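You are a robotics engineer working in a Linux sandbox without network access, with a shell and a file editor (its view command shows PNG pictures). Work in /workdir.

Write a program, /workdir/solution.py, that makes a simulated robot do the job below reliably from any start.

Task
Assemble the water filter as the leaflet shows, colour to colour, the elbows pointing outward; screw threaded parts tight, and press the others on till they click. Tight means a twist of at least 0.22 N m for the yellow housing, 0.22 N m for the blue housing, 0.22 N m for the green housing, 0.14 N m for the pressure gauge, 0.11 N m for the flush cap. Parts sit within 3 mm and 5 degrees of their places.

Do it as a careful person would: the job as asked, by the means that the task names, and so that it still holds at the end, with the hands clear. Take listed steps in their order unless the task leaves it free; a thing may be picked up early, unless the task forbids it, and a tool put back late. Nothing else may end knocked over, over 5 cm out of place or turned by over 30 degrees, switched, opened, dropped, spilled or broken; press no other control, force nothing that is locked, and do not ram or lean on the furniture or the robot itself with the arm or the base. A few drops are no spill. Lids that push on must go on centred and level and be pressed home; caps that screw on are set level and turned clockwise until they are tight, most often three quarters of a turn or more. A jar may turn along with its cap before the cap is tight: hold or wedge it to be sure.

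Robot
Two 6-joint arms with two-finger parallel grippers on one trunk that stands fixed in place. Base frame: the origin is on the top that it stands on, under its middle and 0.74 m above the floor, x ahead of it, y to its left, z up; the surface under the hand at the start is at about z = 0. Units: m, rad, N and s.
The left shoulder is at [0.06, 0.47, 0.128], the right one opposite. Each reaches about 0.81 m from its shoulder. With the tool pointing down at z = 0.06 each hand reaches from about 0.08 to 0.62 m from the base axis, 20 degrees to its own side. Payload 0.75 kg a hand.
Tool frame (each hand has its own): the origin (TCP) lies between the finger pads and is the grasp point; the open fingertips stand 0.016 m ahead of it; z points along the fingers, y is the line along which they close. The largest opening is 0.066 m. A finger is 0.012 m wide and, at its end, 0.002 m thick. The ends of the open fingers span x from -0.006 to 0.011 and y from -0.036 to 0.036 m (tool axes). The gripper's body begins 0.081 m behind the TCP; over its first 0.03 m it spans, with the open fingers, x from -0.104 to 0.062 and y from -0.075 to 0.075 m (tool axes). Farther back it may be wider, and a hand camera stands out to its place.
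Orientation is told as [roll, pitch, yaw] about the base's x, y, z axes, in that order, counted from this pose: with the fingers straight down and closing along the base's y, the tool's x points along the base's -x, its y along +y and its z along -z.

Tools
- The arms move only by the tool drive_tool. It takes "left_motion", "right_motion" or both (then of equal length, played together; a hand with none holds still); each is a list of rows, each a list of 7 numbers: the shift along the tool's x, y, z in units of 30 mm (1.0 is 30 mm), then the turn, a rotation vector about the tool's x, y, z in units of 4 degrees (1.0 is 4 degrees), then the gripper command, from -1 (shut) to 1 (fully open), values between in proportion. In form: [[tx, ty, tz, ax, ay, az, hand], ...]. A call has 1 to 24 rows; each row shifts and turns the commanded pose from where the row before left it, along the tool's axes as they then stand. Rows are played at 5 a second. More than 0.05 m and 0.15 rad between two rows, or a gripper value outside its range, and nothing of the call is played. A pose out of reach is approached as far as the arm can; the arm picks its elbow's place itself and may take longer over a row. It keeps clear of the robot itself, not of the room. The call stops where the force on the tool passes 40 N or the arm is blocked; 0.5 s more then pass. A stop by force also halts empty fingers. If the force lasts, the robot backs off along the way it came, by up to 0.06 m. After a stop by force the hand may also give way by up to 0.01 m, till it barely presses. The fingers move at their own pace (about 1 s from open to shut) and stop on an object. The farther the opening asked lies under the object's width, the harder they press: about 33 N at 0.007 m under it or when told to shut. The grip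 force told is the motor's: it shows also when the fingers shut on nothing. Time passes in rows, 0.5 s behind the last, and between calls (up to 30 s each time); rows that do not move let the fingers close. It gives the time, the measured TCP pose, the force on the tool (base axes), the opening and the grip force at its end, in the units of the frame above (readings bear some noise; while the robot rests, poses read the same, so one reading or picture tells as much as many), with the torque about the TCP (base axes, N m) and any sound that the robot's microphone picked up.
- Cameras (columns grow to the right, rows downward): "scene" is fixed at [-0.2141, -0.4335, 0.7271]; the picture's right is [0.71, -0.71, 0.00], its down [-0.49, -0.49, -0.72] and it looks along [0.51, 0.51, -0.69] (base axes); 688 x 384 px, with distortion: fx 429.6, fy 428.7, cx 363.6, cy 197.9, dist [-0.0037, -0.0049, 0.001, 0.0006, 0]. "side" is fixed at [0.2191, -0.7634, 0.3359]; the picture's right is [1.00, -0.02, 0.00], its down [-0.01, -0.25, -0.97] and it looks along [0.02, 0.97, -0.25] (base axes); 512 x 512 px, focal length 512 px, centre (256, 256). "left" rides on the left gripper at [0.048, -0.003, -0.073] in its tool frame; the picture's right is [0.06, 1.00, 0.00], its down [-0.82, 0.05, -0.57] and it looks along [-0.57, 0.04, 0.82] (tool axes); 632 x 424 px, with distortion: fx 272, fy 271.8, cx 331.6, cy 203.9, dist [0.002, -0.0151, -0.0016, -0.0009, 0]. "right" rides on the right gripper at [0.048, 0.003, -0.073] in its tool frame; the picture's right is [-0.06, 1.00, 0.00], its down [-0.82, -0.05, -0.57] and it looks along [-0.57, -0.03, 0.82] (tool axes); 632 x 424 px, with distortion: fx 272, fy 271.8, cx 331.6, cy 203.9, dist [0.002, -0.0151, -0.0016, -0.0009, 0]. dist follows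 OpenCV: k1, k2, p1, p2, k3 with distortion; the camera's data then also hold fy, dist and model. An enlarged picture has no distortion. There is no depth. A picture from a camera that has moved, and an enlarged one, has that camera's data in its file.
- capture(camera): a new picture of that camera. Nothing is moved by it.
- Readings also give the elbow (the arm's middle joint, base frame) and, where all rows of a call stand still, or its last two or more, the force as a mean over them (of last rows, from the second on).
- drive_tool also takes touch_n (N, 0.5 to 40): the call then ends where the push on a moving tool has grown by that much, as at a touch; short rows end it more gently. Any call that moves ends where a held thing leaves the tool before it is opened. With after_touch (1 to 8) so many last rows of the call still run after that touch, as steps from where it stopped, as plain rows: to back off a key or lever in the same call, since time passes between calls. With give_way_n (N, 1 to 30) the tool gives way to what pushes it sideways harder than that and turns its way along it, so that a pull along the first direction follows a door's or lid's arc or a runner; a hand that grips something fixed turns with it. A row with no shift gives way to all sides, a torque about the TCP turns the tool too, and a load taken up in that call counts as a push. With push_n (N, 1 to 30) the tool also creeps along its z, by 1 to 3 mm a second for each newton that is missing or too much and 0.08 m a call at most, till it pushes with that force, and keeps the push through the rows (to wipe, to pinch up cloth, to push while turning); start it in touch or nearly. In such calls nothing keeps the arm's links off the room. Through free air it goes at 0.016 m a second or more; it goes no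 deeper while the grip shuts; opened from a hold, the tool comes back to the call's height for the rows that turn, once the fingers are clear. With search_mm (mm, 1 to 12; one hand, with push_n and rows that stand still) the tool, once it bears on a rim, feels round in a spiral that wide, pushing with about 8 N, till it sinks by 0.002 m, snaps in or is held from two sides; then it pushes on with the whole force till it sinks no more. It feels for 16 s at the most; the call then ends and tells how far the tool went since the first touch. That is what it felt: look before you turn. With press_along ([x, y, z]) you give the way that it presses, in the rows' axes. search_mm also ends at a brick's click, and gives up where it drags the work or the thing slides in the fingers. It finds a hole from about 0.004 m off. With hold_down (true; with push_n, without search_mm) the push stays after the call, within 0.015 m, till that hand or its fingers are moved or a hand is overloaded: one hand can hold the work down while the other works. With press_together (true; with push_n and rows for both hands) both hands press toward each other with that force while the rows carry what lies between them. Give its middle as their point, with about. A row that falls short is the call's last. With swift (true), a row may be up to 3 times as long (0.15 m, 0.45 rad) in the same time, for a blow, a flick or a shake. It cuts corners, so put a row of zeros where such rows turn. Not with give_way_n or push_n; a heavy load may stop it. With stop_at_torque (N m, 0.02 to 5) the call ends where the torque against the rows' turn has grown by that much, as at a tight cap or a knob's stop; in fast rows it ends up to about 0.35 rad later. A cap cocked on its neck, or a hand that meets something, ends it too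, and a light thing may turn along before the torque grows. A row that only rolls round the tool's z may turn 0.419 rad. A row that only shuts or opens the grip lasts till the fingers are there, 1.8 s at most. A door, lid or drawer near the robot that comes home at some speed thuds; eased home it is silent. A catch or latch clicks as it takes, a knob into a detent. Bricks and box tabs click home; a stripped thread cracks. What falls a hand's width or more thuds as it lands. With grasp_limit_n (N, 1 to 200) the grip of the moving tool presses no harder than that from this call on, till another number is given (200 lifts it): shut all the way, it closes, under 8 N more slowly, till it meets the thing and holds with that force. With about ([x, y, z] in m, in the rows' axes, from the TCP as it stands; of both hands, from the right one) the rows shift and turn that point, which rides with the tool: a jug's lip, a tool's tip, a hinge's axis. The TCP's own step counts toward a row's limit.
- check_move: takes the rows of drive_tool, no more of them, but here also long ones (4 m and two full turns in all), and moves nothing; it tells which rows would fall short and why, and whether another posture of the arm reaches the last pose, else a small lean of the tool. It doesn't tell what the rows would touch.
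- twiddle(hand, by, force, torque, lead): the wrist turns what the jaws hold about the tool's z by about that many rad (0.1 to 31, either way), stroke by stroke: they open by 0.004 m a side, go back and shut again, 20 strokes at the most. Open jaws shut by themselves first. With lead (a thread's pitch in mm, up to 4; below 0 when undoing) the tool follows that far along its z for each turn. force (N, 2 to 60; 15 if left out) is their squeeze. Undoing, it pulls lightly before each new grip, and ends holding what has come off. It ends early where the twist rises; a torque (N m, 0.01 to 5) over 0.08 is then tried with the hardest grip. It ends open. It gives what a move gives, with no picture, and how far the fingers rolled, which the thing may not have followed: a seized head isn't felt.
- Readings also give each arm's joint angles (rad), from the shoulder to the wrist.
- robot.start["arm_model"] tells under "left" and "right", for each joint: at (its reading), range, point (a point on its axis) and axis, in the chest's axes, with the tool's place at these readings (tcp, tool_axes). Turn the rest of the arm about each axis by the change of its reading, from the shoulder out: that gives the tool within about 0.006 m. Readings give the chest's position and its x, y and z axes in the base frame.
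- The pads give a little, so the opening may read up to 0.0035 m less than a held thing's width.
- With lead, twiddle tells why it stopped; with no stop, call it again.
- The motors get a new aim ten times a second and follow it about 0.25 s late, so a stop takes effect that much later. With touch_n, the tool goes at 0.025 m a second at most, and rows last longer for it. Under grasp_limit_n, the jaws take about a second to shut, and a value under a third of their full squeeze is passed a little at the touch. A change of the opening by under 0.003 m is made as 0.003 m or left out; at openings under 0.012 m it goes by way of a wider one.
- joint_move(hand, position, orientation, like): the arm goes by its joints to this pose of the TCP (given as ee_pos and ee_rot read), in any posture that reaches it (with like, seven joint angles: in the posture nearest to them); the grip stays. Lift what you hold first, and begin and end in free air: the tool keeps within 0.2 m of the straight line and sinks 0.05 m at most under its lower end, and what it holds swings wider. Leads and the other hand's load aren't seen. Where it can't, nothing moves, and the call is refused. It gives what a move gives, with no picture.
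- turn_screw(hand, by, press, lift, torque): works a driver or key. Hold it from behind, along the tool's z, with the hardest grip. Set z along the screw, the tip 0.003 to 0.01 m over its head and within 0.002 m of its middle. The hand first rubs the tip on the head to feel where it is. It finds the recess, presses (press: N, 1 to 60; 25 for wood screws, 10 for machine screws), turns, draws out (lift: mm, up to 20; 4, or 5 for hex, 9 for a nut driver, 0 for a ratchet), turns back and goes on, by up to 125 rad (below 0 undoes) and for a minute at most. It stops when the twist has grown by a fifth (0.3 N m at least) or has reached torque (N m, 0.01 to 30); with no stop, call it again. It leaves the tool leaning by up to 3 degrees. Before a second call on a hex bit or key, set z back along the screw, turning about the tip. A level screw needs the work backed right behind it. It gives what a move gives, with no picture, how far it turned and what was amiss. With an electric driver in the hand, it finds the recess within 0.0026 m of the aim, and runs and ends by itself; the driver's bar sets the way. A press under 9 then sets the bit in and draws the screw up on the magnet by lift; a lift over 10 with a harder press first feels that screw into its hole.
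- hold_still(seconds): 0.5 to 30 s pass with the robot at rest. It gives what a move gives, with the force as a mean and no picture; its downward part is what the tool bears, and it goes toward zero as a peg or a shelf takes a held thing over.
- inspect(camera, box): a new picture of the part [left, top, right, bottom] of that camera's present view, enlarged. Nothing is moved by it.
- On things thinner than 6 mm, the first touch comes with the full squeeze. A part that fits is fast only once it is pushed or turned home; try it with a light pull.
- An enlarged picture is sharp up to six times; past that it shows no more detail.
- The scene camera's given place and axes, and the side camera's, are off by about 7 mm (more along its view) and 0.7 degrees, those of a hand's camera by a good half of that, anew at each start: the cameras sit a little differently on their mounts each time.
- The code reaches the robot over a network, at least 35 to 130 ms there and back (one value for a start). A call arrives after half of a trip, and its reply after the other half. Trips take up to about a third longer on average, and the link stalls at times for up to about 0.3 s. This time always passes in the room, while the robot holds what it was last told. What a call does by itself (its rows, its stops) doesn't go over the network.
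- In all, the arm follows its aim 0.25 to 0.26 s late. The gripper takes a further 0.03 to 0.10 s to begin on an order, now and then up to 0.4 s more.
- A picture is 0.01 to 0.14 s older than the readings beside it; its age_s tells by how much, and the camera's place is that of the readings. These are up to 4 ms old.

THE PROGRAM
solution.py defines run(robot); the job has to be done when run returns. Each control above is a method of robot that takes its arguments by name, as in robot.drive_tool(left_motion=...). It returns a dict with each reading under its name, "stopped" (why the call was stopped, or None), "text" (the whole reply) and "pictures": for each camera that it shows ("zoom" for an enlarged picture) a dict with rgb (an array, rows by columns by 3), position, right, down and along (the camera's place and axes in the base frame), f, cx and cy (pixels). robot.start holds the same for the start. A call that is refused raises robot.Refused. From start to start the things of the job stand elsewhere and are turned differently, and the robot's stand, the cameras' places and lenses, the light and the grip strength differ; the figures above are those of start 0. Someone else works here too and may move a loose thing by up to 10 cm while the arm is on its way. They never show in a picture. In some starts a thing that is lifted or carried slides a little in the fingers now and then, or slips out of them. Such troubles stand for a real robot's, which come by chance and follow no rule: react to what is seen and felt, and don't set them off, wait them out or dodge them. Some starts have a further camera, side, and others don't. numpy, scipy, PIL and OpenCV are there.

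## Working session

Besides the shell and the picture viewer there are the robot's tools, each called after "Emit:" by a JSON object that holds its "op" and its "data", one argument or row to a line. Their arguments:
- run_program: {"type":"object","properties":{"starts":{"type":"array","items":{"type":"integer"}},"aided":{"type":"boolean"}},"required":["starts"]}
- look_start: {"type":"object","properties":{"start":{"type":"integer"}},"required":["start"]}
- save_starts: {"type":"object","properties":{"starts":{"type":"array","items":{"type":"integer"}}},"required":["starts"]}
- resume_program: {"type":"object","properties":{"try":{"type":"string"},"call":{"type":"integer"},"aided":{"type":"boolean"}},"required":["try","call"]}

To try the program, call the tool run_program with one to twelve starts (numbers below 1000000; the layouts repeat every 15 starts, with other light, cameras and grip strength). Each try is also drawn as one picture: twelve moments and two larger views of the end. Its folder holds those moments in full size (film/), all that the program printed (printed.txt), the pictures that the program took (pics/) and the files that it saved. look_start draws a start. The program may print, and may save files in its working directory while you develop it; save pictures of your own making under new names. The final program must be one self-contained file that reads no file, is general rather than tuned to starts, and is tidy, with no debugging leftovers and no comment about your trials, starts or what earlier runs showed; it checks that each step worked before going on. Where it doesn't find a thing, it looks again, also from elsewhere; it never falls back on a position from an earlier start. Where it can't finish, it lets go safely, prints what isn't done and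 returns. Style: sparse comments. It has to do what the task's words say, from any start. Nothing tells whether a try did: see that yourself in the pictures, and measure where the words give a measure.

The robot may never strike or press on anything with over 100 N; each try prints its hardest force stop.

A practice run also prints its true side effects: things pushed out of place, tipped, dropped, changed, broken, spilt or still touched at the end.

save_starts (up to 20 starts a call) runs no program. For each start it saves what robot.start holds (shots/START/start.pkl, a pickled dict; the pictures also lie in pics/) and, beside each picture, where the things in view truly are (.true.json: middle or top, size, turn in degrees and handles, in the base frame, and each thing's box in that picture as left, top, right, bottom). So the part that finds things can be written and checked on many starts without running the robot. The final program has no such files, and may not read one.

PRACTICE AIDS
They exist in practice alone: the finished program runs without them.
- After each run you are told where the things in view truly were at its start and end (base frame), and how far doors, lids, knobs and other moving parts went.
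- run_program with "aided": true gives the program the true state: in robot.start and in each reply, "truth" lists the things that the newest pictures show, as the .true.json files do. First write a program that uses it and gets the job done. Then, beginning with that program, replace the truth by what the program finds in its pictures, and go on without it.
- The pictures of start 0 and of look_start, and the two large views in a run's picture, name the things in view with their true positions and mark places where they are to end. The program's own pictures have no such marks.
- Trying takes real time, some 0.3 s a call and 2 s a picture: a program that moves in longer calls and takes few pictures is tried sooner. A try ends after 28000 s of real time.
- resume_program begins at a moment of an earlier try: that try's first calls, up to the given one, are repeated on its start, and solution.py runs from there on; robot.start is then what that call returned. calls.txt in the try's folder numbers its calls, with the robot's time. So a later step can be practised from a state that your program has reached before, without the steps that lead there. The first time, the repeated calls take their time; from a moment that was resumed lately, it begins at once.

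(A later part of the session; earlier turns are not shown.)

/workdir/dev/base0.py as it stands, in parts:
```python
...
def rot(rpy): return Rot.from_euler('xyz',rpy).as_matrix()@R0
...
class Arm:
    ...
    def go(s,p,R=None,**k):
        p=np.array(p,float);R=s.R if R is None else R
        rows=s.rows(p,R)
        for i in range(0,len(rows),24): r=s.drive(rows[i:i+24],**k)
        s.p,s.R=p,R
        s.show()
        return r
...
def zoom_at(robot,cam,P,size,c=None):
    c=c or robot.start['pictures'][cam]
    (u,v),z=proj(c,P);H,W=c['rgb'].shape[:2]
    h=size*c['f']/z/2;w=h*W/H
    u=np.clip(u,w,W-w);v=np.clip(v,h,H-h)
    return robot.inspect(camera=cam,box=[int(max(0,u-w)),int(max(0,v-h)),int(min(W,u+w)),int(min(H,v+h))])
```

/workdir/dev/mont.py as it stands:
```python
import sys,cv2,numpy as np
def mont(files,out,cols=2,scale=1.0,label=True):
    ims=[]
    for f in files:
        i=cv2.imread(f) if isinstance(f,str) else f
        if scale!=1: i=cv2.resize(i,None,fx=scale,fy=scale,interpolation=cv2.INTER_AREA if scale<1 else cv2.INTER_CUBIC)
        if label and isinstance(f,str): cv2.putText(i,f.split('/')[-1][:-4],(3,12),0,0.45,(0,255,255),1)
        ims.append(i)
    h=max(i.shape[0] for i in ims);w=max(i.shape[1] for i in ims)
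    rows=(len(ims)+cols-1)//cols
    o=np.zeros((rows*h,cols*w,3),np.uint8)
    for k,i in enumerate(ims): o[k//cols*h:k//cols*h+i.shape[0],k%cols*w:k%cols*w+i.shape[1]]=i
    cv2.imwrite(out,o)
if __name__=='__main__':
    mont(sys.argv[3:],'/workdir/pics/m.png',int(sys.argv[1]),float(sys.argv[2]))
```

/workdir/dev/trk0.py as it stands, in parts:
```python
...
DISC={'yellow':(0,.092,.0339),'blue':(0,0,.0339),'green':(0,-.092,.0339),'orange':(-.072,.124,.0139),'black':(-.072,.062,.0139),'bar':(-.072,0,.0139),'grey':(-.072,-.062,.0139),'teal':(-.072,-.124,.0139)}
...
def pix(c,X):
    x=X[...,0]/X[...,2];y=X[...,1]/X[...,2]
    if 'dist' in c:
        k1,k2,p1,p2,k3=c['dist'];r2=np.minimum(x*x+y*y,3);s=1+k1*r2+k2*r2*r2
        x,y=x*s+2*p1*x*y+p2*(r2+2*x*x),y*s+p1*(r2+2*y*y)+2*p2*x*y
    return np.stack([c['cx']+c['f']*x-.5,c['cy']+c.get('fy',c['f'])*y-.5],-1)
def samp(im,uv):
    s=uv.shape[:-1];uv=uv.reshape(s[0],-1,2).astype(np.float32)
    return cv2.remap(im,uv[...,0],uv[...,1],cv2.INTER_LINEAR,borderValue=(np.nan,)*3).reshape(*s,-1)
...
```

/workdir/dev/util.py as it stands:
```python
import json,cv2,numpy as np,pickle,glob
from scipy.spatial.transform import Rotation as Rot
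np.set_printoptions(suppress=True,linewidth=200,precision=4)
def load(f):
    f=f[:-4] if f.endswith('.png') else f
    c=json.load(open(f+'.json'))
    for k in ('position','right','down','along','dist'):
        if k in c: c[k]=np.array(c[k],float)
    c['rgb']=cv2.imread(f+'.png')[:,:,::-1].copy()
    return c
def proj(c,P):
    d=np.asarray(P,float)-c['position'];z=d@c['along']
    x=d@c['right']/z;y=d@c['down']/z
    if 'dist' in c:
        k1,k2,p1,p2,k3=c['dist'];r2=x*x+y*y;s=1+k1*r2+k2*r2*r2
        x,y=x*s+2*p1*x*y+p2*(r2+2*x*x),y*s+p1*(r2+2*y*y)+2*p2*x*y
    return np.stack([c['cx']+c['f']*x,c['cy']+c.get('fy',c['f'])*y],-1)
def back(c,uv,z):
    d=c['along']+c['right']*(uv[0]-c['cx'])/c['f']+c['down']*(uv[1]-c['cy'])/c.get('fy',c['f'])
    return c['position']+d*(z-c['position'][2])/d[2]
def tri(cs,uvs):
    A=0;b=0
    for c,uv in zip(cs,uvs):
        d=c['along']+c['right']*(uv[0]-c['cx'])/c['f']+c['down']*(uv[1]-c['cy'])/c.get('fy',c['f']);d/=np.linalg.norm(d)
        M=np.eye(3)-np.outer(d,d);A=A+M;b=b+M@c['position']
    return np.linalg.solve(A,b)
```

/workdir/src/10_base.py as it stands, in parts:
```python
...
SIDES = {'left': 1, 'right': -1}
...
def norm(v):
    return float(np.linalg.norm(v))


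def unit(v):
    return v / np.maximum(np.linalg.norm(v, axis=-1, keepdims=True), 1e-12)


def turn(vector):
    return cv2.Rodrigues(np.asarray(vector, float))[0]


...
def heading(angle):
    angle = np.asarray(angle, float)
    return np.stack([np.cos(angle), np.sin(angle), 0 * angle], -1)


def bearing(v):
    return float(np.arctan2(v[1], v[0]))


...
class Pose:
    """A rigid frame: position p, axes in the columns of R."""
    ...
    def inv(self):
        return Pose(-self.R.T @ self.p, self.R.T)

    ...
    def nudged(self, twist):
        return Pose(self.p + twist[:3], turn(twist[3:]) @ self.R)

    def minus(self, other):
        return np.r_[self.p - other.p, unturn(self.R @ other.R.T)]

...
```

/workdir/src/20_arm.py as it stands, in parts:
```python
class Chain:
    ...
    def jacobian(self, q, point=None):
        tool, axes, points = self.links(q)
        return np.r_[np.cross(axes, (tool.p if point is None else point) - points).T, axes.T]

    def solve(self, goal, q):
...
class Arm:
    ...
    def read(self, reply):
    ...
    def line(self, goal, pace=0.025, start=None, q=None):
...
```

Emit:
{"op": "run_program", "data": {
  "starts": [1]
}}

```text
start 1: the program ran to its end; ended at 168 s after 180 calls; force stops 0; side effects: none; picture: runs/007_start1/film.png
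truly, at the start (base frame, m): seal ring middle [0.421, 0.106, 0.029], turned -91.0 degrees; seal ring middle [0.42, 0.018, 0.029], turned -91.0 degrees; seal ring middle [0.418, -0.07, 0.029], turned -91.0 degrees; yellow cartridge middle [0.438, 0.328, 0.05], turned -97.0 degrees; yellow housing middle [0.426, -0.273, 0.063], turned -107.0 degrees; vent cap middle [0.155, -0.08, 0.009], turned -75.0 degrees; blue cartridge middle [0.344, 0.391, 0.05], turned -95.0 degrees; blue housing middle [0.437, -0.164, 0.063], turned -84.0 degrees; vent cap middle [0.148, -0.19, 0.009], turned -118.0 degrees; green cartridge middle [0.448, 0.265, 0.05], turned -92.0 degrees; green housing middle [0.318, -0.204, 0.063], turned -99.0 degrees; vent cap middle [0.189, -0.236, 0.009], turned -116.0 degrees; orange elbow middle [0.354, 0.271, 0.019], turned 154.0 degrees; teal elbow middle [0.318, 0.33, 0.019], turned -18.0 degrees; tap grip middle [0.153, 0.207, 0.015], turned -31.0 degrees; pressure gauge middle [0.202, 0.346, 0.016], turned -88.0 degrees
truly, at the end (base frame, m): seal ring middle [0.421, 0.106, 0.029], turned -91.0 degrees; seal ring middle [0.42, 0.018, 0.029], turned -91.0 degrees; seal ring middle [0.418, -0.07, 0.029], turned -91.0 degrees; yellow cartridge middle [0.438, 0.328, 0.05], turned -97.0 degrees; yellow housing middle [0.426, -0.273, 0.063], turned -107.0 degrees; vent cap middle [0.155, -0.08, 0.009], turned -75.0 degrees; blue cartridge middle [0.344, 0.391, 0.05], turned -95.0 degrees; blue housing middle [0.437, -0.164, 0.063], turned -84.0 degrees; vent cap middle [0.148, -0.19, 0.009], turned -118.0 degrees; green cartridge middle [0.448, 0.265, 0.05], turned -92.0 degrees; green housing middle [0.318, -0.204, 0.063], turned -99.0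 degrees; vent cap middle [0.189, -0.236, 0.009], turned -116.0 degrees; orange elbow middle [0.354, 0.271, 0.019], turned 154.0 degrees; teal elbow middle [0.318, 0.33, 0.019], turned -18.0 degrees; tap grip middle [0.153, 0.207, 0.015], turned -31.0 degrees; pressure gauge middle [0.202, 0.346, 0.016], turned -88.0 degrees
```

```bash
cd /workdir; cat runs/007_start1/log.txt
```

```text
l 0.0 first [-1.5  0.4 -2.5] tries 1 [-0.6 -0.1  0.3] down [-0.   0.2 -0.9] [-0.2  0.3  1.5] [ 0.6  0.1 -0.4] [ 0.2 -0.  -1.1]
l 0.3 first [0.1 0.3 1.3] tries 0 [0.1 0.3 1.3] down [ 0.3  0.2 -0.3] [ 0.4  0.9 -0.8] [-0.4  0.3 -1.4] [ 0.4 -0.5  0.1]
l 0.3 first [ 0.9 -0.5 -0.1] tries 1 [ 0.1 -0.3 -0.9] down [ 0.  -0.2  0.2] [-0.4 -0.4 -1.9] [-0.2 -0.  -2.4] [-0.7  1.3 -1.8]
l 0.0 first [-1.1  1.4  0.5] tries 3 [ 0.3 -0.6  1.2] down [ 0.1 -0.1 -0.5] [-0.9  0.3 -1.3] [-0.4  0.6 -0.6] [ 0.1  0.5 -0.1]
l 0.3 first [ 0.7 -1.1 -0. ] tries 12 [-0.7  0.3 -0.4] down [-0.2  0.5 -1. ] [ 0.2  0.3 -0.3] [ 0.2  0.4 -0.5] [-0.1 -0.4 -0.4]
l 0.3 first [ 0.1 -0.   0.2] tries 0 [ 0.  -0.1  0.2] down [ 1.   0.1 -0.1] [-0.1  0.2  1.3] [ 0.1  0.1 -0.3] [-1.3  0.8 -1.2]
l 0.3 first [ 0.6 -0.2 -0.3] tries 0 [ 0.6 -0.2 -0.3] down [-1.  1. -1.] [-0.8  1.1 -1.2] [-1.   1.1 -0.5] [-0.2  0.1  1.3]
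l 0.0 first [-0.8  0.3  0.3] tries 1 [ 0.   0.2 -0.1] down [-0.1  0.2  0.3] [ 0.2 -0.6  1.2] [-0.  -0.1 -0.4] [-0.9 -0.3  1.2]
l 0.3 first [-0.4 -0.3 -0.5] tries 0 [-0.3 -0.3 -0.5] down [-1.1  0.4 -0.2] [0.8 0.5 0.1] [ 0.7  0.4 -0.5] [-0.5  1.2 -0.7]
l 0.0 first [ 0.1  0.7 -0.5] tries 2 [ 0.6 -0.   0.8] down [-0.2  0.4 -0.1] [-0.9  0.4 -1.3] [0.  0.1 0.7] [ 0.4  0.4 -1.5]
l 0.0 first [ 0.2 -0.1  1.9] tries 0 [ 0.3 -0.1  1.9] down [-0.2  0.5 -1.4] [-0.3 -0.1  0.5] [ 0.2 -0.2 -1.9] [-0.3  0.9 -0.9]
l 0.6 first [1.9 1.1 1.1] tries 12 [-0.8  0.3 -0.5] down [ 0.2 -0.2 -0.8] [0.3 0.1 2.4] [-0.  -0.3  0.6] [-0.6 -0.2 -1.4]
t: 89.2
left_ee_pos: [0.299, 0.3017, 0.2481]
left_ee_rot: [0.009, 0.008, -0.002]
left_ft_force: [-0.5, 0.2, 1.8]
left_torque: [0.18, 0.12, -0.02]
left_opening: 0.0659
left_finger_force: 0.1
left_joint angles: [0.614, -0.211, 0.0, 1.737, -0.002, 1.63, 0.613]
left_elbow: [0.056, 0.4728, 0.434]
right_ee_pos: [0.3951, -0.4698, 0.2032]
right_ee_rot: [-0.002, 0.014, 0.0]
right_ft_force: [-2.5, 0.2, -2.0]
right_torque: [-0.02, -0.17, -0.01]
right_opening: 0.0659
right_finger_force: 0.1
right_joint angles: [0.002, -0.066, 0.0, 1.731, -0.002, 1.491, 0.002]
right_elbow: [0.099, -0.47, 0.431]
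chest position: [-0.0001, 0.0, 0.1279]
chest axes: [[1.0, 0.0, 0.0], [0.0, 1.0, 0.0], [0.0, 0.0, 1.0]]
r 0.3 first [ 0.2  1.  -1.8] tries 1 [-0.3  0.5  0.1] down [-1.4 -0.6 -0.1] [-1.3  0.8  0.4] [-0.3  0.1  0.2] [-0.9 -0.6 -1.4]
r 0.0 first [-2.   0.9 -1.8] tries 3 [0.1 0.4 0.7] down [-0.3 -0.3  0.2] [-0.4 -0.6  1.8] [-0.5 -0.4  1. ] [ 0.1 -0.1  1.3]
r 0.3 first [0.2 0.3 0.1] tries 0 [0.2 0.3 0.1] down [ 0.4 -0.6  0. ] [ 1.  -0.1 -0.2] [ 0.3 -0.1  0.1] [ 0.3 -0.2  0.5]
r 0.3 first [-0.6 -0.2 -0.7] tries 0 [-0.5 -0.3 -0.7] down [-1.   0.2  0.3] [-0.6  0.4  0.1] [ 0.6  0.3 -0.7] [ 0.5 -0.   0.3]
r 0.0 first [ 0.1  0.2 -0.8] tries 0 [-0.1  0.1 -0.8] down [ 0.9 -0.7 -1.7] [ 0.4 -0.6  0.1] [-0.9  0.3  2.6] [-0.5  0.9  1.6]
r 0.0 first [ 1.1 -1.2  0.9] tries 2 [-0.6  0.3 -0.5] down [ 0.3  0.3 -1.3] [ 0.2 -1.2 -0.3] [-0.3  0.4 -0.5] [ 1.1 -0.3 -0.1]
r 0.0 first [-0.5 -0.5  0.1] tries 6 [0.4 0.5 0.2] down [ 0.5 -0.6  0.4] [ 0.9  0.7 -0.8] [ 0.9  0.8 -0.6] [-0.  -0.6 -1.1]
r 0.3 first [0.2 0.2 0.6] tries 0 [0.2 0.1 0.5] down [-0.2  0.2 -0.6] [ 0.   0.2 -0.9] [-0.1 -0.4 -0.8] [ 0.3 -0.  -0.5]
r 0.0 first [-0.5 -1.  -0.9] tries 1 [ 0.1 -0.1  1.5] down [-0.9  0.6  1.1] [-0.  -0.7  0.7] [ 0.3 -0.2 -0.1] [ 1.2 -0.1  0. ]
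r 0.6 first [ 1.2 -0.1  0.2] tries 3 [0.1 0.4 0.5] down [-0.2  0.4  1.1] [-0.1  0.5  1.6] [ 0.6 -0.2  1. ] [ 0.7 -0.5  0.4]
r 0.0 first [-0.6 -0.7 -1.9] tries 2 [-0.4 -0.4  0. ] down [-0.2 -0.2 -1.3] [-0.2 -0.6 -2.4] [-0.2 -0.5  2. ] [ 1.4 -0.3 -0.6]
r 0.3 first [0.  0.5 0.5] tries 0 [0.2 0.5 0.6] down [-0.1  0.3 -0.6] [-0.1  0.4  0. ] [0.9 0.1 0.2] [ 0.6  0.4 -0.2]
```

```bash
cd /workdir/dev; cat > col1.py <<'E'
from trk0 import *
res=pickle.load(open('trk.pkl','rb'))
for st in (1,3,8):
    L=pickle.load(open(f'/workdir/runs/005_start{st}/cal.pkl','rb'))['log']
    for h in ('left','right'):
        W=[];C={k:[] for k in DISC};wood=[]
        for (s,i),(R,t,E) in res.items():
            if s!=st or L[i]['h']!=h: continue
            c=L[i]['pic'];im=c['rgb'].astype(np.float32)
            w=samp(im,pix(c,(np.array([[x,y,H] for x in(-.045,-.038) for y in np.linspace(-.13,.13,27)])-t)@R)[:,None])[:,0];w=w[np.isfinite(w[:,0])];w=np.median(w[w.sum(1)>=0.8*np.percentile(w.sum(1),80)],0);W.append(w)
            for e in E: C[e[0]].append(e[4])
        W=np.array(W);print(st,h,'white',W.mean(0).round(),W.std(0).round(),' '.join(f'{k}{np.median(v,0).round(2)}' for k,v in C.items()))
E
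python3 col1.py; cd /workdir; cat dev/base0.py > solution.py; cat >> solution.py <<'E'
def run(robot):
    Arm.show=lambda *a:None
    Rr=Arm(robot,'right');Rr.go([0.4,-0.55,0.4],rot([0,0,0]));L=Arm(robot,'left');L.go([0.1,0.1,0.4],rot([0,0,0]))
    T={t['name']:t for t in robot.start['truth']} if isinstance(robot.start['truth'],list) else {t['name']:t for t in robot.start['truth']['things']}
    for n,t in T.items():
        zoom_at(robot,'side',t['centre'],max(0.05,t['size'][2]*1.15))
    pickle.dump(T,open('T.pkl','wb'))
E
```

```text
1 left white [208. 202. 181.] [10. 10.  9.] yellow[0.97 0.82 0.27] blue[0.21 0.42 0.74] green[0.25 0.64 0.36] orange[0.94 0.49 0.21] black[0.15 0.15 0.15] bar[0.84 0.82 0.8 ] grey[0.49 0.48 0.48] teal[0.19 0.66 0.64]
1 right white [223. 214. 188.] [13. 12. 11.] yellow[0.97 0.82 0.29] blue[0.22 0.41 0.72] green[0.25 0.63 0.36] orange[0.94 0.5  0.23] black[0.16 0.15 0.16] bar[0.83 0.81 0.79] grey[0.48 0.48 0.48] teal[0.19 0.65 0.63]
3 left white [195. 186. 169.] [8. 7. 6.] yellow[0.97 0.79 0.26] blue[0.19 0.4  0.72] green[0.22 0.59 0.34] orange[0.91 0.45 0.19] black[0.13 0.12 0.13] bar[0.8  0.78 0.78] grey[0.43 0.44 0.46] teal[0.17 0.61 0.62]
3 right white [203. 187. 166.] [7. 7. 7.] yellow[0.96 0.78 0.26] blue[0.2  0.39 0.71] green[0.22 0.59 0.34] orange[0.9  0.46 0.21] black[0.14 0.13 0.14] bar[0.8  0.79 0.79] grey[0.44 0.45 0.47] teal[0.17 0.61 0.62]
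8 left white [184. 181. 160.] [9. 9. 8.] yellow[0.96 0.79 0.25] blue[0.19 0.4  0.74] green[0.22 0.61 0.35] orange[0.91 0.45 0.17] black[0.12 0.11 0.11] bar[0.81 0.8  0.8 ] grey[0.44 0.45 0.47] teal[0.17 0.62 0.62]
8 right white [199. 181. 153.] [9. 8. 8.] yellow[0.96 0.79 0.24] blue[0.19 0.4  0.74] green[0.22 0.61 0.35] orange[0.9  0.45 0.17] black[0.12 0.12 0.12] bar[0.8 0.8 0.8] grey[0.44 0.46 0.47] teal[0.17 0.63 0.63]
```

Emit:
{"op": "run_program", "data": {
  "starts": [11],
  "aided": true
}}

```text
start 11: the program ran to its end; ended at 7 s after 14 calls; force stops 0; side effects: none; picture: runs/008_start11/film.png
truly, at the start (base frame, m): seal ring middle [0.417, 0.123, 0.029], turned -76.0 degrees; seal ring middle [0.438, 0.037, 0.029], turned -76.0 degrees; seal ring middle [0.459, -0.048, 0.029], turned -76.0 degrees; yellow cartridge middle [0.504, 0.203, 0.05], turned -103.0 degrees; yellow housing middle [0.51, -0.256, 0.063], turned -69.0 degrees; vent cap middle [0.297, -0.182, 0.009], turned -77.0 degrees; blue cartridge middle [0.48, 0.348, 0.05], turned -106.0 degrees; blue housing middle [0.463, -0.146, 0.063], turned -63.0 degrees; vent cap middle [0.289, -0.236, 0.009], turned -114.0 degrees; green cartridge middle [0.444, 0.224, 0.05], turned -72.0 degrees; green housing middle [0.37, -0.222, 0.063], turned -118.0 degrees; vent cap middle [0.204, -0.166, 0.009], turned -70.0 degrees; orange elbow middle [0.357, 0.248, 0.019], turned -151.0 degrees; teal elbow middle [0.376, 0.367, 0.019], turned 9.0 degrees; tap grip middle [0.218, 0.286, 0.015], turned -31.0 degrees; pressure gauge middle [0.111, 0.269, 0.016], turned -75.0 degrees
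truly, at the end (base frame, m): seal ring middle [0.417, 0.123, 0.029], turned -76.0 degrees; seal ring middle [0.438, 0.037, 0.029], turned -76.0 degrees; seal ring middle [0.459, -0.048, 0.029], turned -76.0 degrees; yellow cartridge middle [0.504, 0.203, 0.05], turned -103.0 degrees; yellow housing middle [0.51, -0.256, 0.063], turned -69.0 degrees; vent cap middle [0.297, -0.182, 0.009], turned -77.0 degrees; blue cartridge middle [0.48, 0.348, 0.05], turned -106.0 degrees; blue housing middle [0.463, -0.146, 0.063], turned -63.0 degrees; vent cap middle [0.289, -0.236, 0.009], turned -114.0 degrees; green cartridge middle [0.444, 0.224, 0.05], turned -72.0 degrees; green housing middle [0.37, -0.222, 0.063], turned -118.0 degrees; vent cap middle [0.204, -0.166, 0.009], turned -70.0 degrees; orange elbow middle [0.357, 0.248, 0.019], turned -151.0 degrees; teal elbow middle [0.376, 0.367, 0.019], turned 9.0 degrees; tap grip middle [0.218, 0.286, 0.015], turned -31.0 degrees; pressure gauge middle [0.111, 0.269, 0.016], turned -75.0 degrees
```

```bash
cd /workdir/dev; cat > prof.py <<'E'
from util import *
from mont import mont
D='/workdir/runs/008_start11/';T=pickle.load(open(D+'T.pkl','rb'));fs=sorted(glob.glob(D+'pics/*zoom.png'))
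small=[];big=[]
for (n,t),f in zip(T.items(),fs):
    c=load(f);P=np.array(t['centre']);P[2]=0;d=P-c['position'];d[2]=0;d/=np.linalg.norm(d);r=np.cross(d,[0,0,1])
    tall=t['size'][2]>.05;s=4 if tall else 7;w=42 if tall else 32;z1=140 if tall else 52;z0=-18
    u,v=np.meshgrid(np.arange(-w*s,w*s)/s/1000,np.arange(z1*s,z0*s,-1)/s/1000)
    uv=proj(c,P+u[...,None]*r+v[...,None]*np.array([0,0,1])).astype(np.float32)-.5
    im=cv2.remap(c['rgb'][...,::-1],uv[...,0],uv[...,1],cv2.INTER_CUBIC);im=np.clip(im*1.25,0,255).astype(np.uint8);o=im.copy()
    for z in range(-10,z1,10 if tall else 5): cv2.line(o,(0,(z1-z)*s),(999,(z1-z)*s),(255,255,255),1);cv2.putText(im,str(z),(0,(z1-z)*s),0,.35,(0,0,0));cv2.putText(o,str(z),(0,(z1-z)*s),0,.35,(0,0,0))
    for x in range(-40,41,10 if tall else 5): cv2.line(o,((w+x)*s,0),((w+x)*s,999),(255,255,255),1)
    im=cv2.addWeighted(im,.75,o,.25,0)
    if n in('blue cartridge','green cartridge','yellow cartridge','yellow housing'): big.append(im)
    elif not tall and 'ring' not in n: small.append(im)
mont(big,'/workdir/pics/m1.png',4);mont(small,'/workdir/pics/m.png',3)
E
python3 prof.py
```

```text
(no output)
```

View /workdir/pics/m1.png

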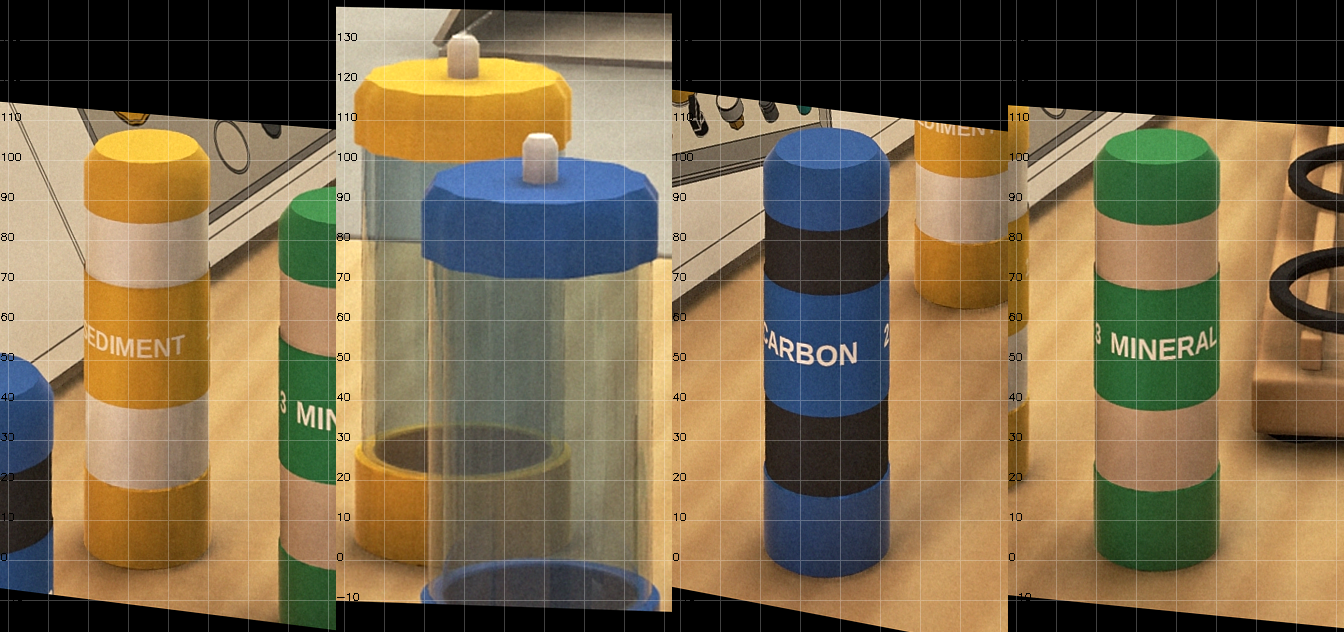

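View /workdir/pics/m.png

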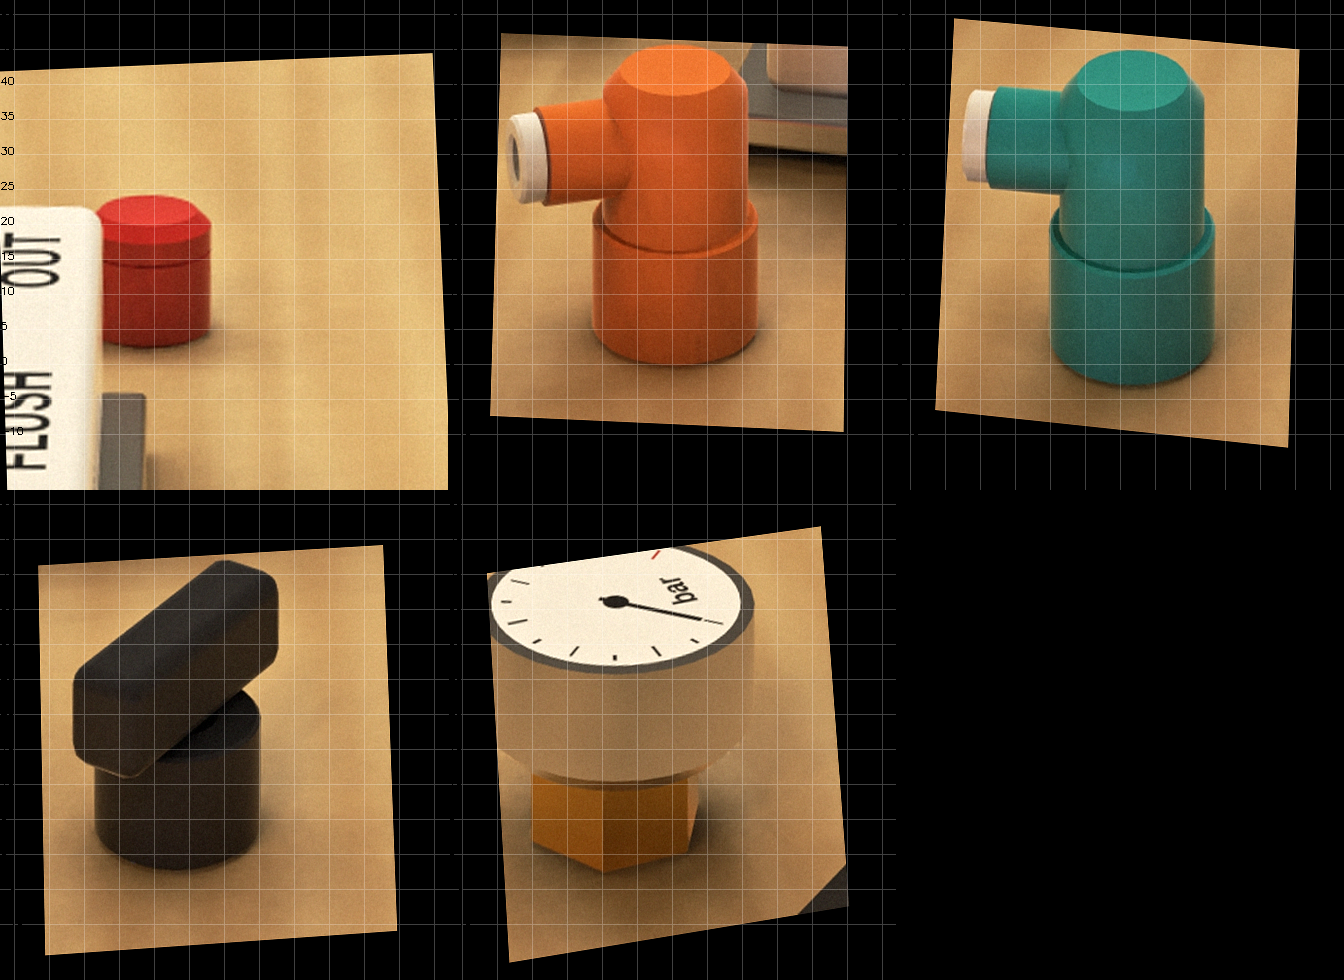

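```bash
cd /workdir/src; cat > 30_vision.py <<'E'


# Colours relative to the manifold's white.
COLOURS = {'yellow': [(0.97, 0.80, 0.26), (0.80, 0.58, 0.15)], 'orange': [(0.92, 0.46, 0.19), (0.75, 0.31, 0.11)],
           'red': [(0.85, 0.17, 0.16), (0.55, 0.09, 0.07)], 'green': [(0.22, 0.60, 0.35), (0.18, 0.42, 0.19)],
           'teal': [(0.17, 0.62, 0.62), (0.18, 0.45, 0.40)], 'blue': [(0.20, 0.40, 0.73), (0.20, 0.30, 0.46)],
           'wood': [(0.91, 0.72, 0.47), (0.62, 0.45, 0.28)], 'plain': [(1, 1, 1), (0.8, 0.74, 0.68)]}
HUES = unit(np.array([c for pair in COLOURS.values() for c in pair], np.float32))


def ramp(value, low, high):
    return np.clip((value - low) / (high - low), 0, 1)


def classify(rgb):
    """How much each colour of an array belongs to each named class."""
    near = unit(rgb + np.float32(0.004)) @ HUES.T
    weight = np.exp((near - near.max(-1, keepdims=True)) * 260)
    share = (weight[..., ::2] + weight[..., 1::2]) / weight.sum(-1, keepdims=True)
    level = rgb.max(-1)
    vivid = ramp(level - rgb.min(-1), 0.07, 0.13)
    black = (1 - ramp(level, 0.24, 0.34)) * (1 - vivid)
    out = {name: share[..., i] * (1 - black) for i, name in enumerate(COLOURS)}
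    out.update(black=black, white=out['plain'] * ramp(level, 0.56, 0.70), grey=out['plain'] * (1 - ramp(level, 0.60, 0.74)))
    return out


class View:
    """An undistorted, white-balanced picture and the pose of its camera."""

    def __init__(self, picture, white=None):
        self.size = np.array(picture['rgb'].shape[1::-1])
        self.focal = np.array([picture['f'], picture.get('fy', picture['f'])])
        self.centre = np.array([picture['cx'], picture['cy']]) - 0.5
        image = picture['rgb'].astype(np.float32)
        if 'dist' in picture:
            K = np.array([[self.focal[0], 0, self.centre[0]], [0, self.focal[1], self.centre[1]], [0, 0, 1]])
            maps = cv2.initUndistortRectifyMap(K, np.array(picture['dist'], float), None, K, tuple(self.size), cv2.CV_32FC1)
            image = np.maximum(cv2.remap(image, *maps, cv2.INTER_CUBIC, borderMode=cv2.BORDER_REPLICATE), 0)
        self.raw = image
        self.balance(self.guess_white() if white is None else white)
        axes = np.array([picture[k] for k in ('right', 'down', 'along')]).T
        self.pose = Pose(picture['position'], Rotation.from_matrix(axes).as_matrix())
        self.hidden = np.zeros(image.shape[:2], np.float32)

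    def guess_white(self):
        pixels = self.raw[::3, ::3].reshape(-1, 3)
        return np.median(pixels[pixels.min(1) >= np.percentile(pixels.min(1), 98)], 0)

    def balance(self, white):
        self.white = np.array(white, np.float32)
        self.image = self.raw / self.white
        self._classes = None

    @property
    def classes(self):
        if self._classes is None:
            self._classes = classify(cv2.GaussianBlur(self.image, (0, 0), 0.7))
        return self._classes

    def project(self, points):
        local = (points - self.pose.p) @ self.pose.R
        return self.centre + self.focal * local[..., :2] / np.maximum(local[..., 2:], 0.004)

    def on_level(self, pixels, height):
        flat = (np.asarray(pixels, float) - self.centre) / self.focal
        rays = np.concatenate([flat, np.ones(flat.shape[:-1] + (1,))], -1) @ self.pose.R.T
        return self.pose.p + rays * (height - self.pose.p[2]) / np.minimum(rays[..., 2:], -0.02)

    def sample(self, layer, pixels, outside=0.0):
        grid = pixels.reshape(len(pixels), -1, 2).astype(np.float32)
        found = cv2.remap(layer, grid[..., 0], grid[..., 1], cv2.INTER_LINEAR, borderValue=(outside,) * 3)
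        return found.reshape(pixels.shape[:-1] + layer.shape[2:])

    def free(self, pixels):
        return self.sample(self.hidden, pixels, 1.0) < 0.5

    def hide(self, points, margin=2):
        hull = cv2.convexHull(np.clip(self.project(points), -9000, 9000).astype(np.int32))
        cv2.fillConvexPoly(self.hidden, hull, 1.0)
        if margin:
            cv2.polylines(self.hidden, [hull], True, 1.0, 2 * margin)


class Outline:
    """Points on edges of a body, with each edge's direction, its outer side and the colours on both sides."""

    def __init__(self):
        self.points, self.along, self.outward, self.inner, self.outer = [], [], [], [], []

    def add(self, points, along, outward, inner, outer=None, keep=None):
        keep = np.ones(len(points), bool) if keep is None else keep
        for store, value in ((self.points, points), (self.along, along), (self.outward, outward)):
            store.extend(np.broadcast_to(value, points.shape)[keep])
        self.inner += [inner] * int(keep.sum())
        self.outer += [outer] * int(keep.sum())
        return self

    def circle(self, centre, radius, inner, outer=None, count=48):
        out = heading(np.arange(count) * 2 * np.pi / count)
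        return self.add(np.asarray(centre) + radius * out, np.cross(Z, out), out, inner, outer)


def find_edges(view, outline, pose, reach):
    """Searches across the predicted edges; gives body points, found pixels, normals and the number looked for."""
    if not outline.points:
        return np.zeros((0, 3)), np.zeros((0, 2)), np.zeros((0, 2)), 0
    points = np.array(outline.points)
    pixels = view.project(pose(points))
    along = unit(view.project(pose(points + 1e-4 * np.array(outline.along))) - pixels)
    normals = along[:, ::-1] * [1, -1]
    out = view.project(pose(points + 1e-4 * np.array(outline.outward))) - pixels
    normals *= np.where((out * normals).sum(1) < 0, -1, 1)[:, None]
    steps = np.arange(-reach - 3, reach + 3.1, 0.5)
    track = pixels[:, None] + steps[:, None] * normals[:, None]
    profile, free = view.sample(view.image, track), view.free(track)
    before, after = (profile[:, :-12] + profile[:, 2:-10]) / 2, (profile[:, 12:] + profile[:, 10:-2]) / 2
    inner, outer = classify(before), classify(after)
    match = np.zeros(before.shape[:2])
    for i, (a, b) in enumerate(zip(outline.inner, outline.outer)):
        match[i] = inner[a][i] * (outer[b][i] if b else 1 - outer[a][i])
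    change = after - before
    contrast = np.linalg.norm(change, axis=2)
    slope = ((profile[:, 8:-4] - profile[:, 4:-8]) * unit(change)).sum(2)
    valid = free[:, :-12] & free[:, 12:] & (match > 0.35) & (contrast > 0.09) & (slope > 0.3 * contrast)
    score = valid * match * np.sqrt(np.maximum(slope, 0)) * (1 - 0.4 * np.abs(steps[6:-6]) / (reach + 1))
    best, rows = score.argmax(1), np.arange(len(points))
    window = best[:, None] + np.arange(1, 12)
    rise = np.maximum((np.diff(profile[rows[:, None], window], axis=1) * change[rows, best][:, None]).sum(2), 0) ** 2 + 1e-12
    offset = (rise * (steps[window[:, 1:]] - 0.25)).sum(1) / rise.sum(1)
    found = score[rows, best] > 0
    visible = free[:, len(steps) // 2 - 5] & free[:, len(steps) // 2 + 5]
    return points[found], (pixels + offset[:, None] * normals)[found], normals[found], int(visible.sum())


class Fit:
    """A body's pose found from its edges. Twists are about the pivot, spread is the guess's uncertainty."""

    def __init__(self, view, shape, guess, spread, reaches=(8, 4, 2), pivot=None, axes=np.eye(3), start=None):
        pivot = guess.p if pivot is None else pivot
        to_body = guess.inv @ Pose(pivot)
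        prior = np.kron(np.eye(2), axes.T) / np.array(spread)[:, None]
        frame, home = (start or guess) @ to_body, Pose(pivot)
        self.count, self.share, self.information = 0, 0.0, np.zeros((6, 6))
        for reach in reaches:
            pose = frame @ to_body.inv
            points, pixels, normals, wanted = find_edges(view, shape(pose.inv(view.pose.p)), pose, reach)
            if len(points) < 6:
                self.count, self.share = 0, 0.0
                break
            for scale in np.geomspace(reach / 2, max(0.35, reach / 8), 5):
                world = (frame @ to_body.inv)(points)
                miss = ((pixels - view.project(world)) * normals).sum(1)
                local = (world - view.pose.p) @ view.pose.R
                gain = normals * view.focal / local[:, 2:]
                pull = np.c_[gain, -(gain * local[:, :2]).sum(1) / local[:, 2]] @ view.pose.R.T
                J = np.c_[pull, np.cross(world - frame.p, pull)]
                weight = 1 / (1 + (miss / scale) ** 2) ** 1.5 / max(scale, 0.6) ** 2
                self.information = J.T @ (J * weight[:, None])
                step = np.linalg.solve(self.information + prior.T @ prior, J.T @ (weight * miss) - prior.T @ prior @ frame.minus(home))
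                frame = frame.nudged(step)
            self.inliers = points[np.abs(miss - J @ step) < 0.9]
            self.count = len(self.inliers)
            self.share = self.count / max(wanted, len(points), 1)
        self.pose = frame @ to_body.inv


DECK = 0.034
NECKS = {'yellow': (0, 0.092), 'blue': (0, 0), 'green': (0, -0.092)}
PORTS = {'orange': (-0.072, 0.124), 'black': (-0.072, 0.062), 'white': (-0.072, 0), 'grey': (-0.072, -0.062), 'teal': (-0.072, -0.124)}
DISCS = Outline()
for _colour, _place in NECKS.items():
    DISCS.circle((*_place, DECK), 0.0339, _colour, 'white', 64)
for _colour, _place in PORTS.items():
    DISCS.circle((*_place, DECK), 0.0139, _colour, 'white', 32)


def blobs(layer, least):
    mask = cv2.morphologyEx((layer > 0.5).astype(np.uint8), cv2.MORPH_CLOSE, np.ones((5, 5), np.uint8))
    hulls = [cv2.convexHull(c) for c in cv2.findContours(mask, cv2.RETR_EXTERNAL, cv2.CHAIN_APPROX_SIMPLE)[0]]
    moments = [m for m in map(cv2.moments, hulls) if m['m00'] >= least]
    return [(m['m10'] / m['m00'], m['m01'] / m['m00']) for m in moments]


def balance_on_deck(view, manifold):
    spots = np.array([(x, y, DECK) for x in (-0.048, -0.040, 0.030) for y in np.linspace(-0.14, 0.14, 29)])
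    pixels = view.project(manifold(spots))
    seen = view.sample(view.raw, pixels)[view.free(pixels)]
    seen = seen[np.abs(unit(seen / view.white) - 3 ** -0.5).max(1) < 0.08]
    if len(seen) >= 12:
        view.balance(np.median(seen[seen.sum(1) >= 0.8 * np.percentile(seen.sum(1), 80)], 0))


def search_manifold(view):
    """Finds the manifold anywhere in a picture from its blue and green discs."""
    spots = {c: [view.on_level(p, DECK) for p in blobs(view.classes[c], 60)] for c in ('blue', 'green')}
    best = None
    for blue in spots['blue']:
        for green in spots['green']:
            if abs(norm(blue - green) - 0.092) < 0.025:
                guess = Pose(blue * [1, 1, 0], turn(Z * (bearing(blue - green) - np.pi / 2)))
                fit = Fit(view, lambda eye: DISCS, guess, [0.01] * 3 + [0.05] * 3, (14, 10, 7, 4, 2), guess((0, 0, DECK)))
                if fit.count > 70 and fit.share > 0.3 and (best is None or fit.count > best.count):
                    best = fit
    return best and best.pose


class Calibration:
    """Finds the manifold's place, the joints' offsets and the cameras' mounts from views of the manifold."""
    ARM_SPREAD = np.array([0.03, 0.015, 0.015, 0.05, 0.04, 0.05] + [0.0045] * 3 + [0.008] * 3)

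    def __init__(self, arms):
        self.arms, self.manifold, self.views = list(arms), None, []
        self.mounts = [arm.mount for arm in self.arms]
        self.values = np.zeros((len(self.arms), 12))

    def add(self, arm, camera, information):
        """camera: its pose in the manifold's frame."""
        noise = np.linalg.inv(information + np.eye(6)) + np.diag([0.0005] * 3 + [0.0015] * 3) ** 2
        self.views.append((self.arms.index(arm), arm.q.copy(), camera, np.linalg.cholesky(np.linalg.inv(noise)).T))
        for _ in range(3):
            self.improve()

    def improve(self):
        size = 4 + self.values.size
        weights = np.r_[1, 1, 1 / 0.003, 1, np.tile(1 / self.ARM_SPREAD, len(self.arms))]
        rows, misses = [np.diag(weights)], [-weights * np.r_[0, 0, self.manifold.p[2], 0, self.values.ravel()]]
        for index, q, seen, root in self.views:
            arm = self.arms[index]
            tool, seen = arm.chain.pose(q + arm.offsets), self.manifold @ seen
            camera = tool @ arm.mount
            J = np.zeros((6, size))
            J[:3, :3], J[:, 3] = -np.eye(3), -np.r_[np.cross(Z, seen.p - self.manifold.p), Z]
            J[:, 4 + 12 * index:16 + 12 * index] = np.c_[arm.chain.jacobian(q + arm.offsets, camera.p), np.kron(np.eye(2), tool.R)]
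            miss = root @ seen.minus(camera)
            trust = 1 / np.sqrt(1 + miss @ miss / 100)
            rows.append(trust * root @ J)
            misses.append(trust * miss)
        step = np.linalg.lstsq(np.concatenate(rows), np.concatenate(misses), rcond=None)[0]
        self.manifold = self.manifold.nudged(np.r_[step[:3], 0, 0, step[3]])
        self.values += step[4:].reshape(self.values.shape)
        for arm, mount, values in zip(self.arms, self.mounts, self.values):
            arm.offsets, arm.mount = values[:6].copy(), mount.nudged(values[6:])
E
cd /workdir/dev; cat > lib.py <<'E'
import glob,pickle,json,sys,time
for f in sorted(glob.glob('/workdir/src/[1-8]*.py')): exec(compile(open(f).read(),f,'exec'))
np.set_printoptions(suppress=True,linewidth=200,precision=4)
from mont import mont
class Fake:
    def __init__(s,start): s.start=start
def show(view,items=(),scale=1,box=None):
    im=np.clip(view.image*215,0,255).astype(np.uint8)[...,::-1].copy()
    im[view.hidden>.5]=im[view.hidden>.5]*.6+np.array([60,0,60])
    if scale!=1: im=cv2.resize(im,None,fx=scale,fy=scale,interpolation=cv2.INTER_CUBIC)
    for P,col in items:
        if len(P):
            for u in view.project(np.array(P)):
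                u=((u+.5)*scale).astype(int)
                if 0<=u[0]<im.shape[1] and 0<=u[1]<im.shape[0]: im[u[1],u[0]]=col; cv2.circle(im,(int(u[0]),int(u[1])),1 if scale>1.4 else 0,col,-1)
    if box is not None: b=(np.array(box)*scale).astype(int);im=im[b[1]:b[3],b[0]:b[2]]
    return im
E
cat > tv1.py <<'E'
from lib import *
for st in range(15):
    S=pickle.load(open(f'/workdir/shots/{st}/start.pkl','rb'));t=time.time();m=search_manifold(View(S['pictures']['scene']))
    print(st,None if m is None else (m.p.round(3),round(np.degrees(bearing(m.R[:,0])))),end='; ')
print(time.time()-t)
for st in (1,3,8):
    D=pickle.load(open(f'/workdir/runs/005_start{st}/cal.pkl','rb'));rb=Fake(D['start'])
    A={s:Arm(rb,s) for s in SIDES}
    for s,a in A.items(): a.mount=a.told.inv@View(rb.start['pictures'][s]).pose
    cal=Calibration(A.values());o=[];order=[i+k for i in range(26) for k in (0,26)];t=time.time()
    for n,i in enumerate(order):
        l=D['log'][i];a=A[l['h']];a.read(l['r']);v=View(l['pic']);v.pose=a.tool@a.mount
        m=search_manifold(v) if n<4 else cal.manifold
        if m is None: o.append('-');continue
        if cal.manifold is None: cal.manifold=Pose(m.p*[1,1,0],turn(Z*bearing(m.R[:,0])))
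        balance_on_deck(v,m)
        f=Fit(v,lambda e:DISCS,m,[.01]*3+[.05]*3,(10,5,2,2),v.pose.p)
        e=(f.pose((0,0,DECK))-cal.manifold((0,0,DECK)))*1000
        o.append(f'{f.count}:{norm(e):.1f}');cal.add(a,f.pose.inv@v.pose,f.information)
    print(st,' '.join(o),'%.2fs'%((time.time()-t)/52));print(cal.manifold.p,np.degrees(cal.values[:,:6]).round(2).tolist(),(cal.values[:,6:9]*1000).round(1).tolist())
E
python3 tv1.py
```

```text
0 (array([0.195, 0.043, 0.003]), 0); 1 (array([ 0.311,  0.038, -0.007]), 0); 2 (array([ 0.314,  0.042, -0.003]), 0); 3 (array([0.324, 0.037, 0.007]), 0); 4 (array([0.307, 0.039, 0.001]), 0); 5 (array([ 0.323,  0.041, -0.005]), 0); 6 (array([0.309, 0.033, 0.   ]), 0); 7 (array([ 0.313,  0.035, -0.005]), 0); 8 (array([0.305, 0.053, 0.008]), 0); 9 (array([0.295, 0.047, 0.001]), 0); 10 (array([ 0.311,  0.046, -0.004]), 0); 11 (array([0.33 , 0.029, 0.004]), -1); 12 (array([ 0.309,  0.048, -0.006]), 0); 13 (array([0.306, 0.041, 0.002]), 0); 14 (array([0.299, 0.044, 0.006]), 1); 0.19142699241638184
1 219:6.7 231:1.5 306:3.7 227:5.5 312:0.6 177:1.7 336:0.5 265:0.9 281:0.3 274:0.7 220:0.6 221:0.3 306:0.2 274:0.4 304:0.3 263:0.2 269:0.4 164:0.3 309:0.3 253:0.3 246:0.3 225:0.5 227:0.6 213:0.4 273:0.4 188:0.3 188:0.4 284:0.4 158:0.4 319:0.3 220:0.5 293:0.5 234:0.3 310:0.4 218:0.6 249:0.5 181:0.3 228:0.4 220:0.6 242:0.3 288:0.3 304:0.3 262:0.3 176:0.3 274:0.4 288:0.3 231:0.3 250:0.3 276:0.3 253:0.3 288:0.3 305:0.6 0.07s
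[0.3134 0.0406 0.0019] [[-0.49, -0.1, 0.12, 0.64, 0.1, 0.61], [0.37, 0.08, 0.16, -0.41, -1.47, -1.03]] [[1.7, 2.6, 4.7], [0.7, -4.2, -0.5]]
3 239:5.6 228:6.5 325:6.0 213:4.3 299:0.4 185:1.5 325:1.2 254:1.5 265:1.9 278:0.9 262:0.3 215:1.2 279:0.4 253:0.6 303:1.4 260:0.4 293:0.7 121:0.6 315:0.8 254:0.9 249:1.5 225:1.0 234:0.5 221:0.7 282:0.5 166:1.0 205:0.8 284:0.8 190:0.5 317:0.4 244:1.1 297:1.2 249:1.1 304:0.3 223:0.7 246:0.5 215:0.2 230:0.4 231:1.1 235:0.2 313:0.4 305:0.7 246:0.8 166:0.5 288:1.3 272:0.4 233:1.0 270:1.4 302:1.1 237:0.6 296:0.3 309:0.6 0.07s
[0.3093 0.0411 0.0034] [[-2.27, -0.59, 0.34, 4.75, 2.05, 0.82], [-0.02, -0.13, -0.02, 1.29, -0.19, 3.66]] [[2.3, -1.0, -3.3], [-3.4, 0.6, -4.4]]
8 215:1.3 245:8.7 293:3.0 219:3.1 303:0.9 183:3.0 333:1.8 262:4.0 258:1.0 272:1.0 210:0.7 216:0.3 289:0.2 250:0.6 304:1.3 265:0.5 238:1.5 153:0.4 302:0.7 252:1.0 222:1.1 238:0.9 217:0.5 218:0.4 262:0.4 204:0.4 190:0.9 290:0.3 163:1.0 324:0.6 211:0.3 300:0.5 233:0.9 302:0.7 174:0.9 251:0.5 175:0.3 234:0.2 218:0.5 239:0.3 275:0.6 317:0.5 250:0.3 186:0.9 262:0.5 269:0.4 212:1.2 281:1.1 251:0.7 255:0.5 280:0.4 317:0.3 0.08s
[0.3141 0.0399 0.0013] [[0.51, 0.57, -0.47, -1.5, -0.08, 1.02], [0.55, 0.17, 0.14, -1.73, -0.93, 0.9]] [[1.4, -1.6, -5.3], [-0.7, 0.8, -8.2]]
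```

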